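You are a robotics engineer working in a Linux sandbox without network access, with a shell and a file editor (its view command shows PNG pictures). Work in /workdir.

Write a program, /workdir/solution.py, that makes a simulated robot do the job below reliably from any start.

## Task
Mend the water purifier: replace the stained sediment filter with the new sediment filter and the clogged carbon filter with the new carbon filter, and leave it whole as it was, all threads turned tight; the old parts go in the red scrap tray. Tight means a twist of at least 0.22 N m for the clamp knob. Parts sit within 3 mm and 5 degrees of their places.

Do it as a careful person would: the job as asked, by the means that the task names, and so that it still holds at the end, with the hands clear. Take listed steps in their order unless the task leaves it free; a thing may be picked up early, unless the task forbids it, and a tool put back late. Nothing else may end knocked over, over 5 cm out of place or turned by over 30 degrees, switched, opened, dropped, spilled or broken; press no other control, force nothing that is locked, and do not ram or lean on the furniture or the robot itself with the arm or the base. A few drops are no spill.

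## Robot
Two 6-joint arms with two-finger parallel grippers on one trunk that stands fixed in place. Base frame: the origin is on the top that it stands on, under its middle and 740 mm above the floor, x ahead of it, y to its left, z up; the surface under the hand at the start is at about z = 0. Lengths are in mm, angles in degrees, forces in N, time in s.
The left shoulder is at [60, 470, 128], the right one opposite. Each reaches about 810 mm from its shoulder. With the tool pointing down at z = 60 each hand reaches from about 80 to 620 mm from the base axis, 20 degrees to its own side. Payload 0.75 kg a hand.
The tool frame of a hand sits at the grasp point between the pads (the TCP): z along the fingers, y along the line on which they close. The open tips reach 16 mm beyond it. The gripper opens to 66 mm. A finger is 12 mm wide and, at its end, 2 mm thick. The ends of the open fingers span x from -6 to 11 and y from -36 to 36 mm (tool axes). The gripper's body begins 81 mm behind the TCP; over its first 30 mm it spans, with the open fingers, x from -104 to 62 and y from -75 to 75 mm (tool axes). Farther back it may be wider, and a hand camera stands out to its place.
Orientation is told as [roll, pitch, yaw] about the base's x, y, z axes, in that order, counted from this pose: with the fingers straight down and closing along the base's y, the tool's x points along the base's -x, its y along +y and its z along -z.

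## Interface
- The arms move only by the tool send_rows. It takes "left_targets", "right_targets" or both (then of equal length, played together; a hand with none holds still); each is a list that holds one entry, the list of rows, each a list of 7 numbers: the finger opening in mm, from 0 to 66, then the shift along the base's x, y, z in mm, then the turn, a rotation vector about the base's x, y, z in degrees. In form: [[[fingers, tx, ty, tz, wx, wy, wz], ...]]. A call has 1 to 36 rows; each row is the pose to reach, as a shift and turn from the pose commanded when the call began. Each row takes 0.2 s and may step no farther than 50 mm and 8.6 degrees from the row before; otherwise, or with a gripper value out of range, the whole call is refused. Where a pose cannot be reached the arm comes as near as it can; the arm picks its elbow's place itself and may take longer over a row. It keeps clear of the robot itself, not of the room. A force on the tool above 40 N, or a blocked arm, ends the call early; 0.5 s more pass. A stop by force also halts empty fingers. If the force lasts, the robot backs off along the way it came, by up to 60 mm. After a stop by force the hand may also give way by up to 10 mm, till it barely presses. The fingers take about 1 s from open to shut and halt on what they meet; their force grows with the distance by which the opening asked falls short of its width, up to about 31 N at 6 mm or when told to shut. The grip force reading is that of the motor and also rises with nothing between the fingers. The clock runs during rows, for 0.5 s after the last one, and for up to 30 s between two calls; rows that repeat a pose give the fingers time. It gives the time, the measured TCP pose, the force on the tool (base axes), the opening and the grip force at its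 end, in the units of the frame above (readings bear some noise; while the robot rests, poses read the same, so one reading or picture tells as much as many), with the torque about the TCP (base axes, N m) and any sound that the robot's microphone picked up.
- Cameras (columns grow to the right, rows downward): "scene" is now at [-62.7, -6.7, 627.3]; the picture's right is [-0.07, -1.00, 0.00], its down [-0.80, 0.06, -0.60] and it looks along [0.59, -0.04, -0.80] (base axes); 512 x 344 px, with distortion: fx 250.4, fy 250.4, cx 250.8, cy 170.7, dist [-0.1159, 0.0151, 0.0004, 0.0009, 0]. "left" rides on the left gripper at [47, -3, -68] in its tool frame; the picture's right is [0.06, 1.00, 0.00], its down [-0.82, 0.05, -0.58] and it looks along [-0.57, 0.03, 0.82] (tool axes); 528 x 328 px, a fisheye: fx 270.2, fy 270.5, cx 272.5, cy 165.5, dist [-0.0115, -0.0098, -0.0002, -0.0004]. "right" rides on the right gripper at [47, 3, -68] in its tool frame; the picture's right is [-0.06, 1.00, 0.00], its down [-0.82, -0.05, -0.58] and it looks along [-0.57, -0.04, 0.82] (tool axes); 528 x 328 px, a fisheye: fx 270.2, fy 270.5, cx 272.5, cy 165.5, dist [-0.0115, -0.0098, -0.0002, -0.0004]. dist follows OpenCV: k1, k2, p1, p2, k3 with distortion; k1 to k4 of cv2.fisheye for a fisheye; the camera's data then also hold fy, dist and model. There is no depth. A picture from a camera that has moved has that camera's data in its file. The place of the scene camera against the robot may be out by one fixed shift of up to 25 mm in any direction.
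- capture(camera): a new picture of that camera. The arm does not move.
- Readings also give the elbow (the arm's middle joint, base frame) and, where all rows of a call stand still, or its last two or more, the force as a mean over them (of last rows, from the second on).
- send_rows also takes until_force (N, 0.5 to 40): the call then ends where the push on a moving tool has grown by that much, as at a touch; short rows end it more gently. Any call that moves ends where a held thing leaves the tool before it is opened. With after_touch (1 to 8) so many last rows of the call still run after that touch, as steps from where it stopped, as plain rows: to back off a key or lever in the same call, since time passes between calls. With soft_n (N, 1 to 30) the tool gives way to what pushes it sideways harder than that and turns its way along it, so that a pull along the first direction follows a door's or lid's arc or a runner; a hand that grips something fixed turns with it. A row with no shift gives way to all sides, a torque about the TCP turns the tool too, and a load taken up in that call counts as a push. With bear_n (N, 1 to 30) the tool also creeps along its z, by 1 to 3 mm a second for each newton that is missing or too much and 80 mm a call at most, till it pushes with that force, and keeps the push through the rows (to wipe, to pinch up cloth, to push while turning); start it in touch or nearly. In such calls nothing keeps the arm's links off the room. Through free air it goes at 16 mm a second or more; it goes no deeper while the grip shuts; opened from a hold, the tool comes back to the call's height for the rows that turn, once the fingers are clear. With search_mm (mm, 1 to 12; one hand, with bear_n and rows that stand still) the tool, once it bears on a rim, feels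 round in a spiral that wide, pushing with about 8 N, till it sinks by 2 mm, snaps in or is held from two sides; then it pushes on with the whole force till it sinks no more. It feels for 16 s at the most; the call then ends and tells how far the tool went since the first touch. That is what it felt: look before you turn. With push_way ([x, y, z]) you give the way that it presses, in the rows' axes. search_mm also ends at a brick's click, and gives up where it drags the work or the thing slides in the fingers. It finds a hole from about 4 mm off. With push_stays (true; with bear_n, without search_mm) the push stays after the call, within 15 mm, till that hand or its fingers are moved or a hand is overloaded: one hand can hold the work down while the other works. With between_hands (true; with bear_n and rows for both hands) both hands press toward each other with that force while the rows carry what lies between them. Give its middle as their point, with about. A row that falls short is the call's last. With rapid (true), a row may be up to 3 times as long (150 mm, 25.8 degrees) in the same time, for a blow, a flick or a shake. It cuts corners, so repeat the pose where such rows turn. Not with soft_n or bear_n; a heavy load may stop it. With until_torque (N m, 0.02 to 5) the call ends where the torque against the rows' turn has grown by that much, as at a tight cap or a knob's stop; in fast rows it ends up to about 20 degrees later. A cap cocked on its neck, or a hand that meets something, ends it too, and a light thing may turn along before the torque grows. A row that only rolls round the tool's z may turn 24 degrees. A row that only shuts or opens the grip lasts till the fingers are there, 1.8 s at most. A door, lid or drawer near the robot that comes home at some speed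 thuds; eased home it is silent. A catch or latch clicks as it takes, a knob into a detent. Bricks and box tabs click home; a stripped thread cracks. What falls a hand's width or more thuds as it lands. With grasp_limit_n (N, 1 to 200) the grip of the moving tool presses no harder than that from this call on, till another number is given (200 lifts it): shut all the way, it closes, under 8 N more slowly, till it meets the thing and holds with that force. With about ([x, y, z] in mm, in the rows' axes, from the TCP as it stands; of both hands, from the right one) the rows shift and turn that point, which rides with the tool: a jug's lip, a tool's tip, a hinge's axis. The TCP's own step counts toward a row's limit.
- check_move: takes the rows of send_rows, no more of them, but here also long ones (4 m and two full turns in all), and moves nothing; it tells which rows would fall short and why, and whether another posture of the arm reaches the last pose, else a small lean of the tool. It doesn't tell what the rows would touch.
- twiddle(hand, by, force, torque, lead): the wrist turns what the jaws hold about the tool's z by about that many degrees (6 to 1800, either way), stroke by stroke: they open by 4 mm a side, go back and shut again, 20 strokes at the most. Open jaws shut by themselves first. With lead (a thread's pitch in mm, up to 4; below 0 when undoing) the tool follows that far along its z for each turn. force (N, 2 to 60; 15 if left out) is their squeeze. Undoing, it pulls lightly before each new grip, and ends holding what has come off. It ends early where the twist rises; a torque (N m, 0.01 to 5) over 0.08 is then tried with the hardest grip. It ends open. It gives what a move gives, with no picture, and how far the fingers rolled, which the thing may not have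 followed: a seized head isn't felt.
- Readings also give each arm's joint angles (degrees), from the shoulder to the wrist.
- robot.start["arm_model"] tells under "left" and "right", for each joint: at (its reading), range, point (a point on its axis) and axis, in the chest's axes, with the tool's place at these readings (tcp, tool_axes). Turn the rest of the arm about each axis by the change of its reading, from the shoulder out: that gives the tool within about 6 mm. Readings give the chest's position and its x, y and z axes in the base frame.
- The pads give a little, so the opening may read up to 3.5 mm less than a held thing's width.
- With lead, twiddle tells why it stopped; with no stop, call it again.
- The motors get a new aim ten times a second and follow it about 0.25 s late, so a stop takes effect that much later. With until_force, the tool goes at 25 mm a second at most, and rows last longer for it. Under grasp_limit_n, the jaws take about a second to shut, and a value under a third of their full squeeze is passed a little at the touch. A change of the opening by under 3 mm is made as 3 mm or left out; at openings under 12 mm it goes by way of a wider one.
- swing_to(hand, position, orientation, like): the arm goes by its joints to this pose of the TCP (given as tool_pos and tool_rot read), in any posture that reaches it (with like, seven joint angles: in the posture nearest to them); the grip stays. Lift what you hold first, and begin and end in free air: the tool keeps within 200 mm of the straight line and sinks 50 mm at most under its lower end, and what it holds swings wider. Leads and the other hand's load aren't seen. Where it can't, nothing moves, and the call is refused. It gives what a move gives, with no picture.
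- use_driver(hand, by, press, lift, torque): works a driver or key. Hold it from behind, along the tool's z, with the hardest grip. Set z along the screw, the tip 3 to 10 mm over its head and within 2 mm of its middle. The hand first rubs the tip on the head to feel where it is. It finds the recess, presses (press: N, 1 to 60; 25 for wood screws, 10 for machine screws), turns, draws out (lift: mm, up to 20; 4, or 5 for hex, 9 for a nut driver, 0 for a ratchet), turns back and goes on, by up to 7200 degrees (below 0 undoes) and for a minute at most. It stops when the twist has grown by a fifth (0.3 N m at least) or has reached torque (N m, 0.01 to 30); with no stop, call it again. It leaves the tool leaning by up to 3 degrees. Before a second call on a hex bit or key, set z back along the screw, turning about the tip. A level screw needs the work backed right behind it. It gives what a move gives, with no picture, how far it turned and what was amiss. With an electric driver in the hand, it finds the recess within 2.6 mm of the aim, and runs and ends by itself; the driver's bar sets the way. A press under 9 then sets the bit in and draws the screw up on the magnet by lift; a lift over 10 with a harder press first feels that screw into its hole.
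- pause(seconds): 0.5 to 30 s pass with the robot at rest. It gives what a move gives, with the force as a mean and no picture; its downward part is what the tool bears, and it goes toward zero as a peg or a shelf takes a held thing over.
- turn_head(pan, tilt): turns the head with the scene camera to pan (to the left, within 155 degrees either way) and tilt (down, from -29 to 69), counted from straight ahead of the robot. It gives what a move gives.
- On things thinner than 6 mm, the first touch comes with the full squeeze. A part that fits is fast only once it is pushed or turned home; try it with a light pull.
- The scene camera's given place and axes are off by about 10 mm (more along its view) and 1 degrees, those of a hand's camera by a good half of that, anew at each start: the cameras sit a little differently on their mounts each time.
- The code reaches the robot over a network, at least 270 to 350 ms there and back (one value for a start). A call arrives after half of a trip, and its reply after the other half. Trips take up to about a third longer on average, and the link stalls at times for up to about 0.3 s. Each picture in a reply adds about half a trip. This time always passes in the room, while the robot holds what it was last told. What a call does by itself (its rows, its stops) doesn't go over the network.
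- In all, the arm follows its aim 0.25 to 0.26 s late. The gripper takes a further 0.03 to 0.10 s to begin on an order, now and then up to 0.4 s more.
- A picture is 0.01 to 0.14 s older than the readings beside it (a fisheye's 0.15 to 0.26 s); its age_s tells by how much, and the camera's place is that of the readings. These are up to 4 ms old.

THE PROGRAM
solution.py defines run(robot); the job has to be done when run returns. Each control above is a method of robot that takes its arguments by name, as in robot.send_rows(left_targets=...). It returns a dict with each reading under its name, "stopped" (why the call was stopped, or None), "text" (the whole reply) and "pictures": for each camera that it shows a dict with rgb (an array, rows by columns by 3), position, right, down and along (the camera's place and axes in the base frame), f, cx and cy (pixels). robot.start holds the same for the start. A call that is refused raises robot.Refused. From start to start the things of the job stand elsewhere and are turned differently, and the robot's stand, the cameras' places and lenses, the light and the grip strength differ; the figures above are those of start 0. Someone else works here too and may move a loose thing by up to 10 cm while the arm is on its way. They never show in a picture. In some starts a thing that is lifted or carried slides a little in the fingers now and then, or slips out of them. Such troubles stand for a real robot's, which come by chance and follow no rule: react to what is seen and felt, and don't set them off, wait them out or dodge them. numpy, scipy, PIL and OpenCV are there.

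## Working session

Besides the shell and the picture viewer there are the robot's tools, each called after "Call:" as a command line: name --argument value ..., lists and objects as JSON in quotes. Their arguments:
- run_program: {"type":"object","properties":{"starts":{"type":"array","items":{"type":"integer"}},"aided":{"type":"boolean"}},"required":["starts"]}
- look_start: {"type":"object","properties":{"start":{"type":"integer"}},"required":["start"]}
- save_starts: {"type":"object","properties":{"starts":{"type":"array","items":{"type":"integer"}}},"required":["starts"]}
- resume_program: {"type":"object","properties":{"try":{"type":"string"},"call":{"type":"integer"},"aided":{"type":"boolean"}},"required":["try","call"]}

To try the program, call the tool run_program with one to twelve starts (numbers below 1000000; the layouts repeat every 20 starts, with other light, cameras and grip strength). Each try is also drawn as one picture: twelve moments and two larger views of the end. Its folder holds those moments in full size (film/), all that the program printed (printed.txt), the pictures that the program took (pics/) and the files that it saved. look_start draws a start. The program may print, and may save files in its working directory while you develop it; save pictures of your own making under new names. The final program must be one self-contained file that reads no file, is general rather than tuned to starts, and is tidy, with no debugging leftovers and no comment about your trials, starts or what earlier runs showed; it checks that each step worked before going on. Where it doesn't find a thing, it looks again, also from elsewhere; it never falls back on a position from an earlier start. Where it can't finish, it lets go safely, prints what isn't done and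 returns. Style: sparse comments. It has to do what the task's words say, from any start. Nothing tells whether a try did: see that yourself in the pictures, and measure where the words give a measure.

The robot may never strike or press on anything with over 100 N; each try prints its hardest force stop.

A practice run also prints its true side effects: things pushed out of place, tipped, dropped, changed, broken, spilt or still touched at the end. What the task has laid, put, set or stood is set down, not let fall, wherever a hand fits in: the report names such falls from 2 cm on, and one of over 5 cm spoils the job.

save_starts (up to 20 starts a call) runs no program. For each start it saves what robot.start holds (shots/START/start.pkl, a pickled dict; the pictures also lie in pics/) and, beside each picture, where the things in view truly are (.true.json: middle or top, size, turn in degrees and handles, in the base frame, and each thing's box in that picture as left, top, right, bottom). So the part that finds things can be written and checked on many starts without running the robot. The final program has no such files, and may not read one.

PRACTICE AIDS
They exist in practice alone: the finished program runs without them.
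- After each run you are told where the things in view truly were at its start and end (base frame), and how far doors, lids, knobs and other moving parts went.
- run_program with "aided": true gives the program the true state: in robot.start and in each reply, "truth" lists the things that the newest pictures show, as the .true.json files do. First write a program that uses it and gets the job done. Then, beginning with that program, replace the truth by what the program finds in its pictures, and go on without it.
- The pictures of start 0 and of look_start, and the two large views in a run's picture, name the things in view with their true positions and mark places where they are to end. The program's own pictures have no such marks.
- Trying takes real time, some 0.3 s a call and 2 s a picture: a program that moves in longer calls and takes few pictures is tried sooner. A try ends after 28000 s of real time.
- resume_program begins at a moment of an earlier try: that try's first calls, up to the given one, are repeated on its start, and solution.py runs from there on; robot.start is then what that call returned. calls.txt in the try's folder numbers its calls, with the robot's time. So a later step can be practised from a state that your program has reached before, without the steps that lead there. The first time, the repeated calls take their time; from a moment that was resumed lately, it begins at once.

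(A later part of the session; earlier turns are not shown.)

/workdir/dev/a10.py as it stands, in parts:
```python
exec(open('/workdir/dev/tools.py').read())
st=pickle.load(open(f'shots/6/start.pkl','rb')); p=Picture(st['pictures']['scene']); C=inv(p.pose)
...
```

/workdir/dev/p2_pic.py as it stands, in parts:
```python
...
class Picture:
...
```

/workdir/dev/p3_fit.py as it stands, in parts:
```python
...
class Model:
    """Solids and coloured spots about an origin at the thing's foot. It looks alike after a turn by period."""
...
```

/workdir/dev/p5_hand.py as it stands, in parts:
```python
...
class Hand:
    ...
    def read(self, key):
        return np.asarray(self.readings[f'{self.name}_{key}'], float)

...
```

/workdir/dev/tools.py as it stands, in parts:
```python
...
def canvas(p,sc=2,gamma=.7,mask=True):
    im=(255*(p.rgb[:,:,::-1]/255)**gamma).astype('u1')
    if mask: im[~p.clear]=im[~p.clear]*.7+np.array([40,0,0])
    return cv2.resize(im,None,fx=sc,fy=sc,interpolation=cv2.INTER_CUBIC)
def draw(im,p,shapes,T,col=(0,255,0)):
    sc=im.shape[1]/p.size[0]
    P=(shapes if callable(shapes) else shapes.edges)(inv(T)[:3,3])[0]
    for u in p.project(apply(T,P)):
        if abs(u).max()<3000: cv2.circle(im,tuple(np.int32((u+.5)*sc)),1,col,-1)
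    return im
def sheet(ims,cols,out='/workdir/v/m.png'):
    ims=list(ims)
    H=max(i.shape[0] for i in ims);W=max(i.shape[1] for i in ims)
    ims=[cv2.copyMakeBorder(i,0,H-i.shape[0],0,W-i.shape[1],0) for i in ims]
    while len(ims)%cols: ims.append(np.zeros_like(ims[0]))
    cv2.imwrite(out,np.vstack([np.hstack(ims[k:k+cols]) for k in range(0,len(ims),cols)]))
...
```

Call:
run_program --starts '[14,5]' --aided true

```text
start 14: the program ran to its end; ended at 438 s after 169 calls; force stops 0; side effects: none; picture: runs/018_start14/film.png
truly, at the start (base frame, mm): water purifier middle [304.0, -10.0, 83.0], turned -70.0 degrees; new sediment filter middle [364.0, 335.0, 54.0], turned 40.0 degrees; new carbon filter middle [383.0, 266.0, 54.0], turned -89.0 degrees; purifier cover middle [295.0, 16.0, 164.0], turned -70.0 degrees; stained sediment filter middle [246.0, 39.0, 76.0], turned -70.0 degrees; clogged carbon filter middle [272.0, -33.0, 76.0], turned -70.0 degrees; scrap top [324.0, -313.0, 4.0], turned -116.0 degrees; red scrap tray middle [324.0, -313.0, 15.0], turned -116.0 degrees; purple spares tray middle [382.0, 302.0, 7.0], turned -89.0 degrees; purifier leaflet middle [603.0, -51.0, 133.0], turned -88.0 degrees
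truly, at the end (base frame, mm): water purifier middle [304.0, -10.0, 83.0], turned -70.0 degrees; new sediment filter middle [364.0, 335.0, 54.0], turned 40.0 degrees; new carbon filter middle [383.0, 266.0, 54.0], turned -89.0 degrees; membrane filter middle [343.0, -7.0, 76.0], turned -70.0 degrees; mineral filter middle [318.0, 65.0, 76.0], turned -70.0 degrees; filter head middle [161.0, 255.0, 17.0], turned -82.0 degrees; purifier cover middle [34.0, -210.0, 39.0], turned -78.0 degrees; clamp knob middle [18.0, 207.0, 11.0], turned -94.0 degrees; stained sediment filter middle [143.0, -56.0, 50.0], turned -143.0 degrees; clogged carbon filter middle [272.0, -32.0, 76.0], turned -70.0 degrees; scrap top [324.0, -313.0, 4.0], turned -116.0 degrees; red scrap tray middle [324.0, -313.0, 15.0], turned -116.0 degrees
ilter head ok q0.69 c1.00 1.1s [162.2 249.9] y7.8 d [2.  1.6] skew [-1.1 -1.3] rise -1.8 filthead[161, 255, 17]y-82t0
== head done at call 146, t=377
[[0.78, 0.04], [0.78, 0.03], [0.78, 0.08], [0.77, 0.92]]
      look #149 l purifier ok q0.77 c0.92 0.8s [299.1  14.9] y-70.7 d [7.2 2.9] skew [-0.2 -1.4] rise -0.9 watepuri[304, -10, 83]y-70t0 filthead[161, 255, 17]y-82t0 clamknob[18, 207, 11]y-94t0
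== open done at call 149, t=384
      look #151 l purifier ok q0.79 c0.94 2.9s [298.6  15.9] y-70.5 d [-0.5  1. ] skew [-0.2 -1.3] rise -1.1 watepuri[304, -10, 83]y-70t0 filthead[161, 255, 17]y-82t0 clamknob[18, 207, 11]y-94t0
      look #153 l purifier ok q0.73 c0.88 1.5s [300.3  14.3] y-71.0 d [ 1.7 -1.6] skew [ 0.1 -1.4] rise -3.3 watepuri[304, -10, 83]y-70t0 filthead[161, 255, 17]y-82t0 clamknob[18, 207, 11]y-94t0
      look #156 l purifier ok q0.73 c0.83 2.8s [299.3  14.6] y-71.1 d [-1.   0.4] skew [-0.  -1.3] rise -2.9 watepuri[304, -10, 83]y-70t0 filthead[161, 255, 17]y-82t0 clamknob[18, 207, 11]y-94t0
      look #158 l purifier ok q0.65 c0.79 0.3s [300.7  13.3] y-71.1 d [ 1.4 -1.3] skew [ 0.2 -1.7] rise -2.5 watepuri[304, -10, 83]y-70t0 filthead[161, 255, 17]y-82t0 clamknob[18, 207, 11]y-94t0
    close_in #158 t416 left [255.1  36.2 116.6] z [  0.6  -0.3 -57.3] q6 44.7 F [ 2.6 -3.7  1. ] Tz -0.03 w 64.0
    seize #159 t419 left [254.7  36.1 116.4] z [  0.5  -0.3 -57.3] q6 44.7 F [ 2.5 -4.6  1.8] Tz -0.05 w 42.8
    lift #160 t421 left [254.4  38.1 135.8] z [  0.1   1.  -57.3] q6 44.7 F [-0.4  1.4 -4.7] Tz -0.04 w 42.8
      inspect #162 stained sediment filter ok [-1.8 -1.  90. ] axis [3.7 0.8] at [220.1  52.8  50.6] y-71.1 staisedi[209, 58, 101]y-70t1
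== out done at call 162, t=423
    carry #163 t428 left [148.  -61.3 124.4] z [  1.6   3.7 -57.2] q6 -13.6 F [-1.7 14.7 -5.5] Tz 0.14 w 42.8
      inspect #164 stained sediment filter ok [ 0.6 -1.  90.5] axis [1.8 0.8] at [149.7 -54.8  34.2] y-144.6 staisedi[144, -54, 83]y-142t4
      STOP 166 stopped in row 8 (left hand): the force on the tool changed by as much as was asked; the commanded pose now li
    lower 1.7 #166 t432 left [147.1 -62.4  92.1] z [  0.9   1.  -57.3] q6 -14.8 F [-1.8 11.4 -4.1] Tz -0.03 w 42.8
    release #168 t437 left [147.  -64.1 137.6] z [  0.9   0.8 -57.3] q6 -14.8 F [-2.3 13.7 -3.4] Tz 0.01 w 63.8
      look #169 l stained sediment filter ok q0.81 c1.00 0.4s [148.3 -54.8] y-145.8 d [0.8 5.3] skew [ 0.2 -0.9] rise -1.9 staisedi[143, -56, 50]y-143t0
== relay done at call 169, t=437

start 5: the program ran to its end; ended at 471 s after 179 calls; force stops 0; side effects: none; picture: runs/018_start5/film.png
truly, at the start (base frame, mm): water purifier middle [365.0, 1.0, 83.0], turned -130.0 degrees; new sediment filter middle [360.0, 324.0, 54.0], turned -86.0 degrees; new carbon filter middle [365.0, 252.0, 54.0], turned -86.0 degrees; membrane filter middle [388.0, -32.0, 76.0], turned -130.0 degrees; purifier cover middle [383.0, 22.0, 164.0], turned -130.0 degrees; stained sediment filter middle [378.0, 75.0, 76.0], turned -130.0 degrees; clogged carbon filter middle [329.0, 17.0, 76.0], turned -130.0 degrees; scrap top [407.0, -240.0, 4.0], turned -77.0 degrees; purple spares tray middle [363.0, 288.0, 7.0], turned -86.0 degrees; red scrap tray middle [407.0, -240.0, 15.0], turned -77.0 degrees; purifier leaflet middle [616.0, 23.0, 133.0], turned -88.0 degrees
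truly, at the end (base frame, mm): water purifier middle [367.0, 7.0, 83.0], turned -124.0 degrees; new sediment filter middle [360.0, 324.0, 54.0], turned -86.0 degrees; new carbon filter middle [365.0, 252.0, 54.0], turned -86.0 degrees; membrane filter middle [393.0, -23.0, 76.0], turned -125.0 degrees; mineral filter middle [436.0, 40.0, 76.0], turned -125.0 degrees; filter head middle [148.0, 133.0, 17.0], turned -127.0 degrees; purifier cover middle [21.0, -219.0, 39.0], turned -95.0 degrees; clamp knob middle [34.0, 217.0, 11.0], turned 157.0 degrees; stained sediment filter middle [184.0, -62.0, 50.0], turned -121.0 degrees; clogged carbon filter middle [330.0, 20.0, 76.0], turned -125.0 degrees; scrap top [407.0, -240.0, 4.0], turned -77.0 degrees; red scrap tray middle [407.0, -240.0, 15.0], turned -77.0 degrees; purple spares tray middle [363.0, 288.0, 7.0], turned -86.0 degrees; purifier leaflet middle [616.0, 23.0, 133.0], turned -88.0 degrees
k #155 l purifier ok q0.76 c0.91 2.8s [368.9  28. ] y-122.1 d [0.6 0.6] skew [-1.3  3.5] rise -1.0 watepuri[367, 7, 83]y-124t0 filthead[148, 133, 17]y-127t0 clamknob[34, 217, 11]y157t0
      look #157 l purifier ok q0.76 c0.85 1.3s [368.5  27.4] y-122.8 d [-0.4 -0.6] skew [-1.7  3.5] rise -2.4 watepuri[367, 7, 83]y-124t0 filthead[148, 133, 17]y-127t0 clamknob[34, 217, 11]y157t0
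      look #160 l purifier ok q0.76 c0.81 1.3s [368.7  27.2] y-122.9 d [ 0.2 -0.2] skew [-1.7  3.5] rise -2.5 watepuri[367, 7, 83]y-124t0 filthead[148, 133, 17]y-127t0 clamknob[34, 217, 11]y157t0
      look #164 l purifier ok q0.70 c0.81 0.2s [369.  25.] y-123.0 d [ 0.3 -2.2] skew [-1.9  3. ] rise -1.6 watepuri[367, 7, 83]y-124t0 filthead[148, 133, 17]y-127t0 clamknob[34, 217, 11]y157t0
      look #167 l purifier ok q0.72 c0.82 0.3s [368.9  25. ] y-123.1 d [-0.1  0. ] skew [-1.8  3. ] rise -1.3 watepuri[367, 7, 83]y-124t0 filthead[148, 133, 17]y-127t0 clamknob[34, 217, 11]y157t0
    close_in #167 t450 left [357.6  75.4 116.8] z [ -0.    0.2 -57.3] q6 -29.4 F [-0.2 -0.8 -0.7] Tz 0.02 w 64.3
    seize #168 t453 left [357.7  75.4 117. ] z [  0.1   0.2 -57.3] q6 -29.4 F [ 1.2 -1.1  0.2] Tz 0.04 w 42.8
    lift #169 t455 left [357.3  76.7 140.4] z [ -0.5   0.9 -57.3] q6 -29.5 F [-3.3  3.5 -4.3] Tz 0.02 w 42.8
      inspect #171 stained sediment filter ok [-0.4  0.6 90.5] axis [ 2.2 -0.8] at [350.2 115.1  53.7] y-123.1 staisedi[364, 122, 103]y-124t0
== out done at call 171, t=457
    carry #172 t462 left [172.8 -66.8 123.2] z [ -1.    1.6 -57.3] q6 -0.7 F [-3.4 14.8 -5. ] Tz -0.07 w 42.8
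      inspect #173 stained sediment filter ok [-4.5  1.9 90.4] axis [ 5.  -1.3] at [174.1 -68.3  32.8] y-118.8 staisedi[188, -60, 81]y-120t1
      STOP 175 stopped in row 3 (left hand): the force on the tool changed by as much as was asked; the commanded pose now li
    lower 18.5 #175 t465 left [171.7 -75.2 109. ] z [ -2.4   4.7 -57.1] q6 -0.6 F [-3.  14.4 -4.5] Tz 0.02 w 42.8
      STOP 176 stopped in row 3 (left hand): the force on the tool changed by as much as was asked; the commanded pose now li
    lower 6.8 #176 t467 left [171.9 -75.8  97.2] z [ -2.5   5.1 -57. ] q6 -0.6 F [ 1.6 -6.1 -0.7] Tz 0.03 w 42.8
    release #178 t470 left [171.6 -75.5 114. ] z [ -2.3   4.5 -57.1] q6 -0.5 F [-0.7  4.9  0.6] Tz -0.07 w 63.9
      look #179 l stained sediment filter ok q0.74 c1.00 0.3s [169. -65.] y-118.7 d [-1.7  6.8] skew [-1.4  3.6] rise -0.5 staisedi[184, -62, 50]y-121t0
== relay done at call 179, t=470
```

```bash
cd /workdir && for s in 14 5; do sed -n '/== survey/,/== head/p' runs/018_start$s/printed.txt | sed 's/watepuri\[[^]]*\]y[-0-9]*t[0-9]* //; s/^ *//' | cut -c1-185 | grep -v "^look #[12]\?[0-9] "; done
```

```text
== survey done at call 9, t=7
close_in #19 t43 right [281.8  22.9 205.9] z [  6.8  14.1 -55.1] q6 0.1 F [1.  3.5 2. ] Tz 0.01 w 54.0
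seize #20 t46 right [281.8  23.2 205.6] z [  6.8  14.2 -55.1] q6 0.1 F [1.6 5.2 4.9] Tz -0.01 w 32.8
lift #21 t49 right [280.9  22.9 266. ] z [  6.4  13.6 -55.3] q6 -0.4 F [ -6.  -11.8  -8.5] Tz -0.07 w 32.8
carry #22 t55 right [  19.9 -214.   118.8] z [  8.3  14.3 -54.8] q6 58.0 F [-1.1  5.  -0.7] Tz 0.01 w 32.8
inspect #23 cover ok [20.1  0.4 78. ] axis [-15.4  -0.5] at [  21.2 -210.9   38.4] y12.1 puricove[35, -217, 78]y-78t2
STOP 25 stopped in row 11 (right hand): the force on the tool changed by as much as was asked; the commanded pose now 
lower -0.6 #25 t60 right [  18.3 -207.2   79.9] z [  7.8  14.1 -55. ] q6 60.7 F [-0.9 -1.4  1.9] Tz -0.11 w 32.8
release #27 t64 right [  15.6 -217.1  108. ] z [  8.   13.  -55.2] q6 59.0 F [ 0.3  0.2 -3.4] Tz -0.02 w 53.8
== cover done at call 28, t=64
look #32 l purifier ok q0.82 c0.93 2.7s [298.5  15.9] y19.4 d [16.5 -9. ] skew [-0.3 -1.3] rise -2.6 filthead[295, 16, 135]y-70t0 clamknob[295, 16, 162]y-70t0
look #34 l purifier ok q0.71 c1.00 1.0s [297.2  17.2] y19.3 d [-1.4  1.2] skew [-0.4 -0.8] rise -2.4 filthead[295, 16, 135]y-70t0 clamknob[295, 16, 162]y-70t0
look #37 l purifier ok q0.75 c1.00 1.1s [297.6  17.8] y19.4 d [0.4 0.6] skew [-0.3 -0.8] rise -2.8 filthead[295, 16, 135]y-70t0 clamknob[295, 16, 162]y-70t0
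look #39 l purifier ok q0.77 c1.00 1.1s [297.2  17.7] y19.3 d [-0.4 -0.1] skew [-0.3 -0.8] rise -2.7 filthead[295, 16, 135]y-70t0 clamknob[295, 16, 162]y-70t0
look #43 l purifier ok q0.73 c1.00 0.3s [296.1  18.2] y19.4 d [-1.1  0.5] skew [-0.6 -0.5] rise -2.9 filthead[295, 16, 135]y-70t0 clamknob[295, 16, 162]y-70t0
look #47 l purifier ok q0.73 c1.00 0.3s [295.9  18. ] y19.6 d [-0.1 -0.2] skew [-0.6 -0.6] rise -3.2 filthead[295, 16, 135]y-70t0 clamknob[295, 16, 162]y-70t0
look #49 l purifier ok q0.70 c1.00 0.3s [295.9  16.5] y19.6 d [-0.1 -1.5] skew [-0.7 -0.8] rise -2.9 filthead[295, 16, 135]y-70t0 clamknob[295, 16, 162]y-70t0
close_in #49 t124 left [296.8  15.8 174. ] z [ -0.1   0.1 -57.3] q6 0.0 F [-3.   5.1 -2.5] Tz -0.02 w 54.0
turned #55 t144 left [296.3  17.  177.8] z [  0.1  -0.1 -57.3] q6 159.6 F [-2.4  6.4 -1.3] Tz -0.09 w 32.3
look #58 l purifier ok q0.74 c1.00 0.4s [297.1  18.3] y19.2 d [1.3 1.8] skew [-0.3 -0.7] rise -2.9 filthead[295, 16, 136]y-70t0 clamknob[295, 16, 164]y-107t0
height 0.07356645786092031
turned #64 t170 left [297.6  17.4 175.8] z [  0.1  -0.3 -57.3] q6 159.4 F [ 5.9 -8.9  5.1] Tz -0.10 w 32.3
look #67 l purifier ok q0.75 c1.00 0.3s [297.   17.8] y19.3 d [-0.1 -0.4] skew [-0.3 -0.7] rise -3.1 filthead[295, 16, 136]y-70t0 clamknob[295, 16, 165]y-149t0
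height 2.0320729578577925
turned #71 t188 left [297.2  17.4 177.4] z [  0.2  -0.1 -57.3] q6 159.2 F [ 1.6 -3.6  1.1] Tz -0.09 w 32.3
look #74 l purifier ok q0.75 c1.00 0.3s [296.9  17.5] y19.3 d [-0.1 -0.3] skew [-0.4 -0.7] rise -2.7 filthead[295, 16, 136]y-70t0 clamknob[295, 16, 166]y166t0
height 2.642873848578631
turned #80 t213 left [296.9  19.2 178.5] z [ -0.1   0.6 -57.3] q6 159.4 F [-2.3  7.  -0.7] Tz -0.14 w 32.1
look #83 l purifier ok q0.73 c1.00 0.3s [297.5  18. ] y19.2 d [0.5 0.5] skew [-0.2 -0.7] rise -2.8 filthead[295, 16, 136]y-70t0 clamknob[295, 16, 167]y120t0
height 4.26038363975556
turned #86 t227 left [297.6  18.5 179.3] z [  0.2   0.3 -57.3] q6 159.2 F [-0.5 -0.1 -0.3] Tz -0.12 w 32.3
look #89 l purifier ok q0.73 c1.00 0.3s [296.6  17.7] y19.3 d [-0.9 -0.3] skew [-0.4 -0.7] rise -3.0 filthead[295, 16, 136]y-70t0 clamknob[295, 16, 168]y76t0
height 4.9639059881464505
turned #94 t248 left [296.9  18.3 180.3] z [ -0.    0.4 -57.3] q6 159.4 F [-3.   6.6 -0.9] Tz -0.08 w 32.3
look #97 l purifier ok q0.74 c1.00 0.4s [297.   17.9] y19.2 d [0.4 0.1] skew [-0.4 -0.7] rise -2.9 filthead[295, 16, 136]y-70t0 clamknob[295, 16, 169]y32t0
height 6.239336781207982
turned #100 t263 left [297.2  18.1 182. ] z [  0.    0.3 -57.3] q6 159.1 F [ 3.4 -4.2  2.3] Tz -0.05 w 32.3
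look #103 l purifier ok q0.72 c1.00 0.3s [295.5  17.1] y19.5 d [-1.5 -0.7] skew [-0.6 -0.8] rise -2.9 filthead[295, 16, 136]y-70t0 clamknob[295, 16, 170]y-13t0
height 7.209176462875746
turned #106 t277 left [295.7  16.8 185.8] z [ -0.1  -0.4 -57.3] q6 158.8 F [ 0.   1.7 -2.7] Tz -0.07 w 32.5
look #109 l purifier ok q0.77 c1.00 0.3s [295.   19.7] y19.4 d [-0.5  2.6] skew [-0.5 -0.3] rise -2.5 filthead[295, 16, 136]y-70t0 clamknob[295, 16, 170]y-59t0
height 8.617946893864456
seize #113 t295 left [296.9  16.6 183.5] z [  0.1  -0.2 -57.3] q6 -0.1 F [ 0.9 -1.9  0.6] Tz 0.13 w 34.9
lift #114 t297 left [296.   17.2 214.9] z [  0.   -0.3 -57.3] q6 -0.3 F [-5.8 11.9 -5.9] Tz 0.10 w 34.9
carry #115 t303 left [ 21.3 211.9  54.6] z [ -0.    0.1 -57.3] q6 0.2 F [ 1.7  0.6 -4.9] Tz -0.09 w 34.9
inspect #116 clamp knob ok [ 4.1 -0.2 22.2] axis [-4.2  0.2] at [ 21.8 215.9  32.4] y-16.8 clamknob[19, 213, 40]y-95t0
STOP 118 stopped in row 10 (left hand): the force on the tool changed by as much as was asked; the commanded pose now l
lower 2.3 #118 t308 left [ 19.1 205.8  24.8] z [ -0.5  -5.1 -57.1] q6 0.9 F [ 1.1  0.  -1. ] Tz -0.06 w 34.9
release #120 t312 left [ 20.1 213.5  57.4] z [ -0.1  -3.7 -57.2] q6 1.2 F [ 0.7 -0.1 -4.7] Tz -0.03 w 53.8
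look #121 l clamp knob ok q0.70 c0.88 0.3s [ 21.5 210. ] y-17.1 d [2.1 2.2] skew [-0.2 -0.3] rise -6.1 clamknob[18, 207, 11]y-94t0
== knob done at call 121, t=312
look #124 l purifier ok q0.75 c1.00 2.2s [299.2  23.2] y18.9 d [4.1 3.5] skew [ 0.3 -0.3] rise -2.0 filthead[295, 16, 136]y-70t0 clamknob[18, 207, 11]y-94t0
look #126 l purifier ok q0.71 c1.00 1.4s [297.3  19.2] y19.0 d [-1.9 -4. ] skew [-0.1 -0.5] rise -2.9 filthead[295, 16, 136]y-70t0 clamknob[18, 207, 11]y-94t0
look #129 l purifier ok q0.70 c1.00 1.9s [295.1  12.2] y19.6 d [-2.2 -7. ] skew [-1.1 -1.4] rise -2.7 filthead[295, 16, 136]y-70t0 clamknob[18, 207, 11]y-94t0
look #132 l purifier ok q0.68 c1.00 1.9s [294.8  12.1] y19.6 d [-0.3 -0.2] skew [-1.2 -1.5] rise -2.7 filthead[295, 16, 136]y-70t0 clamknob[18, 207, 11]y-94t0
look #135 l purifier ok q0.69 c1.00 0.3s [293.   12.4] y21.4 d [-1.8  0.3] skew [-2.  -1.7] rise -5.2 filthead[295, 16, 136]y-70t0 clamknob[18, 207, 11]y-94t0
look #137 l purifier ok q0.69 c0.99 0.3s [291.9  12. ] y21.7 d [-1.1 -0.4] skew [-2.2 -1.7] rise -5.3 filthead[295, 16, 136]y-70t0 clamknob[18, 207, 11]y-94t0
close_in #137 t357 left [294.   10.2 153. ] z [ -0.2   0.  -57.3] q6 1.2 F [ 5.  -9.6  2.1] Tz -0.02 w 59.8
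seize #138 t360 left [292.9  10.3 153.4] z [ -0.3   0.1 -57.3] q6 1.2 F [ 2.3 -4.8 -0.8] Tz 0.03 w 40.3
lift #139 t363 left [292.5  11.1 222.7] z [ -0.3  -0.3 -57.3] q6 0.8 F [-7.1 12.9 -8.2] Tz 0.07 w 40.1
carry #140 t368 left [161.6 249.8  75.4] z [  0.3  -0.6 -57.3] q6 -6.9 F [ 1.2 -0.7  1.3] Tz -0.06 w 40.1
inspect #141 filter head ok [ 1.1 -0.3 33.8] axis [0.4 1.5] at [161.2 250.5  41.6] y6.7 filthead[164, 256, 59]y-84t1
STOP 143 stopped in row 8 (left hand): the force on the tool changed by as much as was asked; the commanded pose now li
lower 1.3 #143 t373 left [160.  246.7  35.1] z [  1.4   1.  -57.3] q6 0.3 F [ 2.6 -3.  -2.4] Tz -0.02 w 40.1
release #145 t377 left [158.1 250.5  65.5] z [  0.8   2.1 -57.3] q6 -0.2 F [ 0.5  0.7 -3.9] Tz 0.07 w 60.1
look #146 l filter head ok q0.69 c1.00 1.1s [162.2 249.9] y7.8 d [2.  1.6] skew [-1.1 -1.3] rise -1.8 filthead[161, 255, 17]y-82t0
== head done at call 146, t=377
== survey done at call 9, t=7
close_in #24 t59 right [384.9  22.8 203.9] z [ 13.4  20.5 -51.8] q6 0.5 F [-0.7 -0.2 -1. ] Tz -0.02 w 54.1
seize #25 t62 right [384.7  22.1 203.9] z [ 13.2  20.3 -51.9] q6 0.4 F [-2.7 -4.5 -0.1] Tz -0.06 w 32.6
lift #26 t65 right [385.5  23.1 267.9] z [ 13.   20.2 -52. ] q6 0.6 F [ -8.  -11.4  -8.1] Tz 0.08 w 32.6
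carry #27 t71 right [  24.7 -221.1  113.4] z [  0.2  24.2 -52. ] q6 16.8 F [ 2.7  0.1 -5.6] Tz 0.06 w 32.6
inspect #28 cover ok [29.9 -0.8 73. ] axis [-23.7   0.3] at [  25.3 -217.4   34.6] y-9.1 puricove[28, -228, 73]y-96t0
STOP 30 stopped in row 12 (right hand): the force on the tool changed by as much as was asked; the commanded pose now 
lower 0.9 #30 t77 right [  18.  -209.7   79.7] z [ -0.5  24.8 -51.7] q6 18.1 F [ 0.8  0.4 -1.2] Tz 0.07 w 32.6
release #32 t81 right [  21.  -226.9  104.5] z [ -0.2  23.4 -52.3] q6 17.0 F [ 1.4  0.6 -3.7] Tz -0.05 w 53.7
look #33 r cover ok q0.87 c0.95 0.7s [  19.9 -214.2] y-6.7 d [ 1.7 -9.1] skew [-2.   1.1] rise -1.1 puricove[21, -219, 39]y-95t0
== cover done at call 33, t=81
look #37 l purifier ok q0.79 c0.86 2.1s [372.7  21.8] y-38.4 d [-14.1  -3.3] skew [-0.8  3.4] rise -1.8 filthead[383, 22, 135]y-130t0 clamknob[383, 22, 162]y-130t0
look #39 l purifier ok q0.77 c1.00 0.8s [371.3  16.3] y-38.0 d [-1.4 -5.5] skew [-1.1  3.4] rise -5.2 filthead[383, 22, 135]y-130t0 clamknob[383, 22, 162]y-130t0
look #42 l purifier ok q0.76 c1.00 0.9s [370.8  16.1] y-38.1 d [-0.5 -0.1] skew [-1.2  3.6] rise -4.3 filthead[383, 22, 135]y-130t0 clamknob[383, 22, 162]y-130t0
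look #45 l purifier ok q0.75 c1.00 1.0s [370.2  16.3] y-38.1 d [-0.6  0.1] skew [-1.2  3.5] rise -3.7 filthead[383, 22, 135]y-130t0 clamknob[383, 22, 162]y-130t0
look #49 l purifier ok q0.71 c1.00 0.2s [368.7  18.2] y-38.3 d [-1.5  1.9] skew [-1.3  3.4] rise -2.4 filthead[383, 22, 135]y-130t0 clamknob[383, 22, 162]y-130t0
look #52 l purifier ok q0.73 c1.00 0.3s [368.2  19.4] y-38.4 d [-0.5  1.2] skew [-1.3  3.7] rise -2.5 filthead[383, 22, 135]y-130t0 clamknob[383, 22, 162]y-130t0
close_in #52 t131 left [369.6  17.  175.1] z [  1.7  -2.3 -57.2] q6 0.5 F [  8.7 -11.8   3.9] Tz -0.02 w 54.1
turned #58 t152 left [368.7  18.4 174.8] z [  0.7  -2.3 -57.2] q6 159.3 F [ 4.2 -7.6  1.7] Tz -0.12 w 34.9
look #61 l purifier ok q0.76 c1.00 0.3s [368.7  18. ] y-38.3 d [ 0.6 -1.4] skew [-1.4  3.6] rise -2.5 filthead[383, 22, 136]y-130t0 clamknob[383, 22, 164]y-171t0
height 0.3841056797328406
turned #67 t177 left [368.4  18.2 176. ] z [  1.   -2.5 -57.2] q6 159.0 F [ 0.   0.9 -0.2] Tz -0.12 w 34.9
look #70 l purifier ok q0.72 c1.00 0.2s [368.5  19. ] y-38.2 d [-0.3  0.9] skew [-1.3  3.7] rise -2.6 filthead[383, 22, 136]y-130t0 clamknob[383, 22, 165]y150t0
height 1.6125688103884954
turned #76 t203 left [368.4  17.7 170.2] z [  1.   -2.8 -57.2] q6 159.2 F [ 4.1 -6.8  2.2] Tz -0.11 w 33.0
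look #79 l purifier ok q0.70 c1.00 0.3s [367.2  18. ] y-38.3 d [-1.3 -1. ] skew [-1.6  3.6] rise -2.6 filthead[383, 22, 136]y-130t0 clamknob[383, 22, 166]y117t0
height 2.4996250040222776
turned #85 t229 left [367.   20.9 172.2] z [  0.6  -1.8 -57.3] q6 158.9 F [ 6.2 -8.9  7. ] Tz -0.12 w 32.1
look #88 l purifier ok q0.71 c1.00 0.3s [367.1  18.5] y-38.2 d [-0.1  0.5] skew [-1.6  3.7] rise -3.0 filthead[383, 22, 136]y-130t0 clamknob[383, 22, 167]y80t0
height 3.5532908101978364
turned #92 t247 left [367.3  19.3 178.8] z [  1.1  -2.7 -57.2] q6 158.8 F [ 3.5 -4.3 -1.3] Tz -0.08 w 32.3
look #95 l purifier ok q0.74 c0.98 0.3s [367.4  20.5] y-38.4 d [0.3 2. ] skew [-1.3  4. ] rise -3.3 filthead[383, 22, 136]y-130t0 clamknob[383, 22, 168]y35t0
height 6.2518401635337
turned #101 t273 left [367.8  20.9 183.9] z [  1.5  -3.7 -57.2] q6 159.1 F [-1.4  4.1  0.1] Tz -0.13 w 32.3
look #104 l purifier ok q0.75 c0.97 0.3s [367.7  19. ] y-38.2 d [ 0.3 -1.6] skew [-1.4  3.7] rise -2.5 filthead[383, 22, 136]y-130t0 clamknob[383, 22, 169]y-9t0
height 6.092604534297664
turned #108 t291 left [367.8  22.1 181.6] z [  0.7  -2.5 -57.2] q6 158.6 F [  7.9 -10.8   5.7] Tz -0.10 w 32.3
look #111 l purifier ok q0.74 c1.00 0.3s [369.1  19.4] y-38.4 d [1.4 0.4] skew [-1.1  3.6] rise -2.9 filthead[383, 22, 136]y-130t0 clamknob[383, 22, 170]y-55t0
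height 8.26947192945363
turned #117 t316 left [371.2  14.2 181.3] z [  2.4  -4.9 -57. ] q6 158.9 F [ 10.5 -13.3  -0.3] Tz -0.18 w 26.7
look #120 l purifier FAIL q0.50 c0.98 0.3s [369.1  19.4] y-38.4 d [0. 0.] skew [-1.1  3.6] rise -2.9 filthead[383, 30, 136]y-124t0 clamknob[382, 30, 170]y-159t0
height 5.219617283991454
seize #124 t335 left [373.4  20.7 187.1] z [  2.7  -3.6 -57.1] q6 -0.4 F [  7.8 -10.9   6.2] Tz 0.06 w 33.3
lift #125 t337 left [372.7  19.1 208.6] z [  2.   -3.  -57.2] q6 -0.6 F [ 1.8 -2.7 -2.5] Tz 0.05 w 33.3
carry #126 t343 left [ 16.9 211.5  70.5] z [ -0.7  -5.6 -57. ] q6 1.6 F [ 0.6 -2.9 -2.4] Tz -0.04 w 33.3
inspect #127 clamp knob FAIL [ 3.4  0.  26.1] axis [-4.5  0.1] at [ 17.2 212.2  44.2] y-82.1 clamknob[31, 219, 54]y158t1
STOP 129 stopped in row 11 (left hand): the force on the tool changed by as much as was asked; the commanded pose now l
lower 0.9 #129 t349 left [ 18.8 207.9  27.1] z [ -0.6  -5.  -57.1] q6 1.8 F [1.4 1.3 1.1] Tz -0.01 w 33.0
release #131 t353 left [ 20.2 214.9  59.7] z [ -0.5  -4.2 -57.1] q6 1.6 F [ 0.4  0.4 -4.3] Tz -0.01 w 53.9
look #132 l clamp knob ok q0.66 c0.96 0.2s [ 20.  217.5] y-81.7 d [1.  8.6] skew [-1.2  3.5] rise -3.7 clamknob[34, 217, 11]y157t0
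== knob done at call 132, t=353
look #135 l purifier ok q0.76 c0.96 1.9s [369.3  35. ] y-32.1 d [ 0.2 15.6] skew [-0.6  4.3] rise -1.7 filthead[383, 30, 136]y-124t0 clamknob[34, 217, 11]y157t0
look #137 l purifier ok q0.73 c0.98 1.3s [372.1  27.6] y-32.8 d [ 2.8 -7.4] skew [-0.7  3.2] rise -2.2 filthead[383, 30, 136]y-124t0 clamknob[34, 217, 11]y157t0
look #141 l purifier ok q0.73 c1.00 0.2s [365.6  25.7] y-32.3 d [-6.5 -1.9] skew [-2.   3.5] rise -2.8 filthead[383, 30, 136]y-124t0 clamknob[34, 217, 11]y157t0
close_in #141 t379 left [367.9  25.2 153. ] z [  2.1  -5.2 -57. ] q6 -0.1 F [-1.5  0.5 -0.4] Tz -0.01 w 59.8
seize #142 t382 left [367.9  24.1 152.9] z [  2.2  -5.5 -57. ] q6 -0.1 F [ 6.4 -8.4  5.9] Tz -0.03 w 38.2
lift #143 t385 left [368.2  24.  217.2] z [  1.9  -5.1 -57. ] q6 -0.1 F [-8.3 11.8 -7.5] Tz 0.03 w 38.2
carry #144 t390 left [132.4 130.2  75. ] z [  1.9  -6.8 -56.9] q6 21.0 F [ 1.4 -0.4  1.2] Tz -0.01 w 38.2
inspect #145 filter head ok [ 5.   0.4 34. ] axis [-6.3 -0.8] at [131.3 130.7  40.6] y-36.9 filthead[148, 134, 58]y-127t1
STOP 147 stopped in row 9 (left hand): the force on the tool changed by as much as was asked; the commanded pose now li
lower -0.7 #147 t395 left [131.  128.4  33.6] z [  2.5  -5.8 -56.9] q6 23.3 F [ 0.2 -0.5 -1.8] Tz 0.00 w 38.2
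release #149 t399 left [129.2 137.4  65.6] z [  2.7  -4.1 -57.1] q6 23.7 F [ 1.   1.1 -3.9] Tz 0.00 w 60.2
look #150 l filter head ok q0.72 c1.00 0.8s [132.  128.5] y-36.5 d [ 1.7 -0.9] skew [-1.5  3.1] rise -2.2 filthead[148, 133, 17]y-127t0
== head done at call 150, t=399
```

```bash
cd /workdir && cat >> dev/tools.py <<'E'
def fits(run):
    """call number -> list of (picture, model, camera, guess, args, result)"""
    out={}
    for n,rgb,clear,at,shapes,spots,period,camera,guess,a,o in pickle.load(open(f'/workdir/runs/{run}/fits.pkl','rb')):
        p=Picture.__new__(Picture); p.__dict__.update(at); p.rgb=rgb.astype('f4'); p.smooth=cv2.GaussianBlur(p.rgb,(0,0),.8)
        p.clear=np.unpackbits(clear)[:rgb.shape[0]*rgb.shape[1]].reshape(rgb.shape[:2])>0
        S=[]
        for c,v in shapes:
            s=globals()[c].__new__(globals()[c]); s.__dict__.update(v); S.append(s)
        out.setdefault(n,[]).append((p,Model(S,spots,period),camera,guess,a,o))
    return out
E
cat > dev/ov.py <<'E'
# ov.py cols scale run:call ...
exec(open('/workdir/dev/tools.py').read())
ims=[];C={}
for a in sys.argv[3:]:
    r,ns=a.split(':')
    F=C.setdefault(r,None) or fits(r); C[r]=F
    for n in ns.split(','):
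        p,m,cam,g,args,o=F[int(n)][-1]
        im=draw(canvas(p,float(sys.argv[2]),.55),p,m,o[0]); cv2.putText(im,f'{r[4:]} #{n} q{o[1]:.2f} c{o[2]:.2f}',(5,15),0,.5,(0,255,255),1); ims.append(im)
sheet(ims,int(sys.argv[1]))
E
python3 dev/ov.py 2 1.5 018_start5:111,120,137,141 018_start14:129,137
python3 - <<'E'
exec(open('/workdir/dev/tools.py').read())
L=pickle.load(open('/workdir/runs/018_start5/log.pkl','rb'))
for i,(n,k,o) in enumerate(L[108:121],109):
    if 'left_tool_pos' in o: print(i,n,len(k.get('left_targets',[[]])[0]),o['left_tool_pos'],o['left_contact_force'],o['left_gripper_width'],np.round(o['left_joint angles'],0))
E
```

```text
109 send_rows 3 [380.0, 13.9, 185.3] [2.3, -3.7, -0.4] 50.3 [ 55.  41.   0.  35.  -1.  97. 159.]
110 send_rows 9 [379.8, 13.6, 195.3] [3.1, -4.6, 3.1] 50.3 [ 55.  44.   0.  29.  -1. 102.  -0.]
112 send_rows 9 [377.5, 12.9, 185.0] [1.0, -2.1, -0.8] 50.3 [  56.   42.    0.   35.   -2.   97. -160.]
113 send_rows 14 [379.3, 13.6, 190.4] [-5.9, 8.7, -5.0] 50.3 [  56.   39.    0.   39.   -1.   94. -160.]
114 send_rows 15 [378.3, 10.4, 183.2] [-2.3, 3.6, -2.4] 50.3 [  56.   40.    0.   38.   -1.   94. -160.]
115 send_rows 14 [379.9, 13.0, 184.3] [-1.6, 2.9, -2.3] 50.3 [  55.   40.    0.   38.   -1.   95. -160.]
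116 send_rows 3 [379.3, 12.0, 190.0] [0.0, -1.5, 1.3] 32.6 [  55.   40.    0.   37.   -1.   95. -160.]
117 send_rows 17 [381.6, 6.1, 185.8] [10.5, -13.3, -0.3] 26.7 [ 55.  41.   0.  37.  -0.  94. 159.]
118 send_rows 3 [379.5, 10.3, 181.5] [10.2, -13.8, 5.2] 49.6 [ 55.  41.   0.  37.  -0.  95. 160.]
119 send_rows 9 [379.9, 13.0, 191.6] [0.1, -0.8, 1.2] 49.6 [55. 42.  0. 32. -1. 99.  0.]
121 send_rows 15 [379.0, 8.5, 176.4] [2.6, -3.9, -0.2] 49.6 [56. 42.  0. 36. -1. 95. -0.]
```

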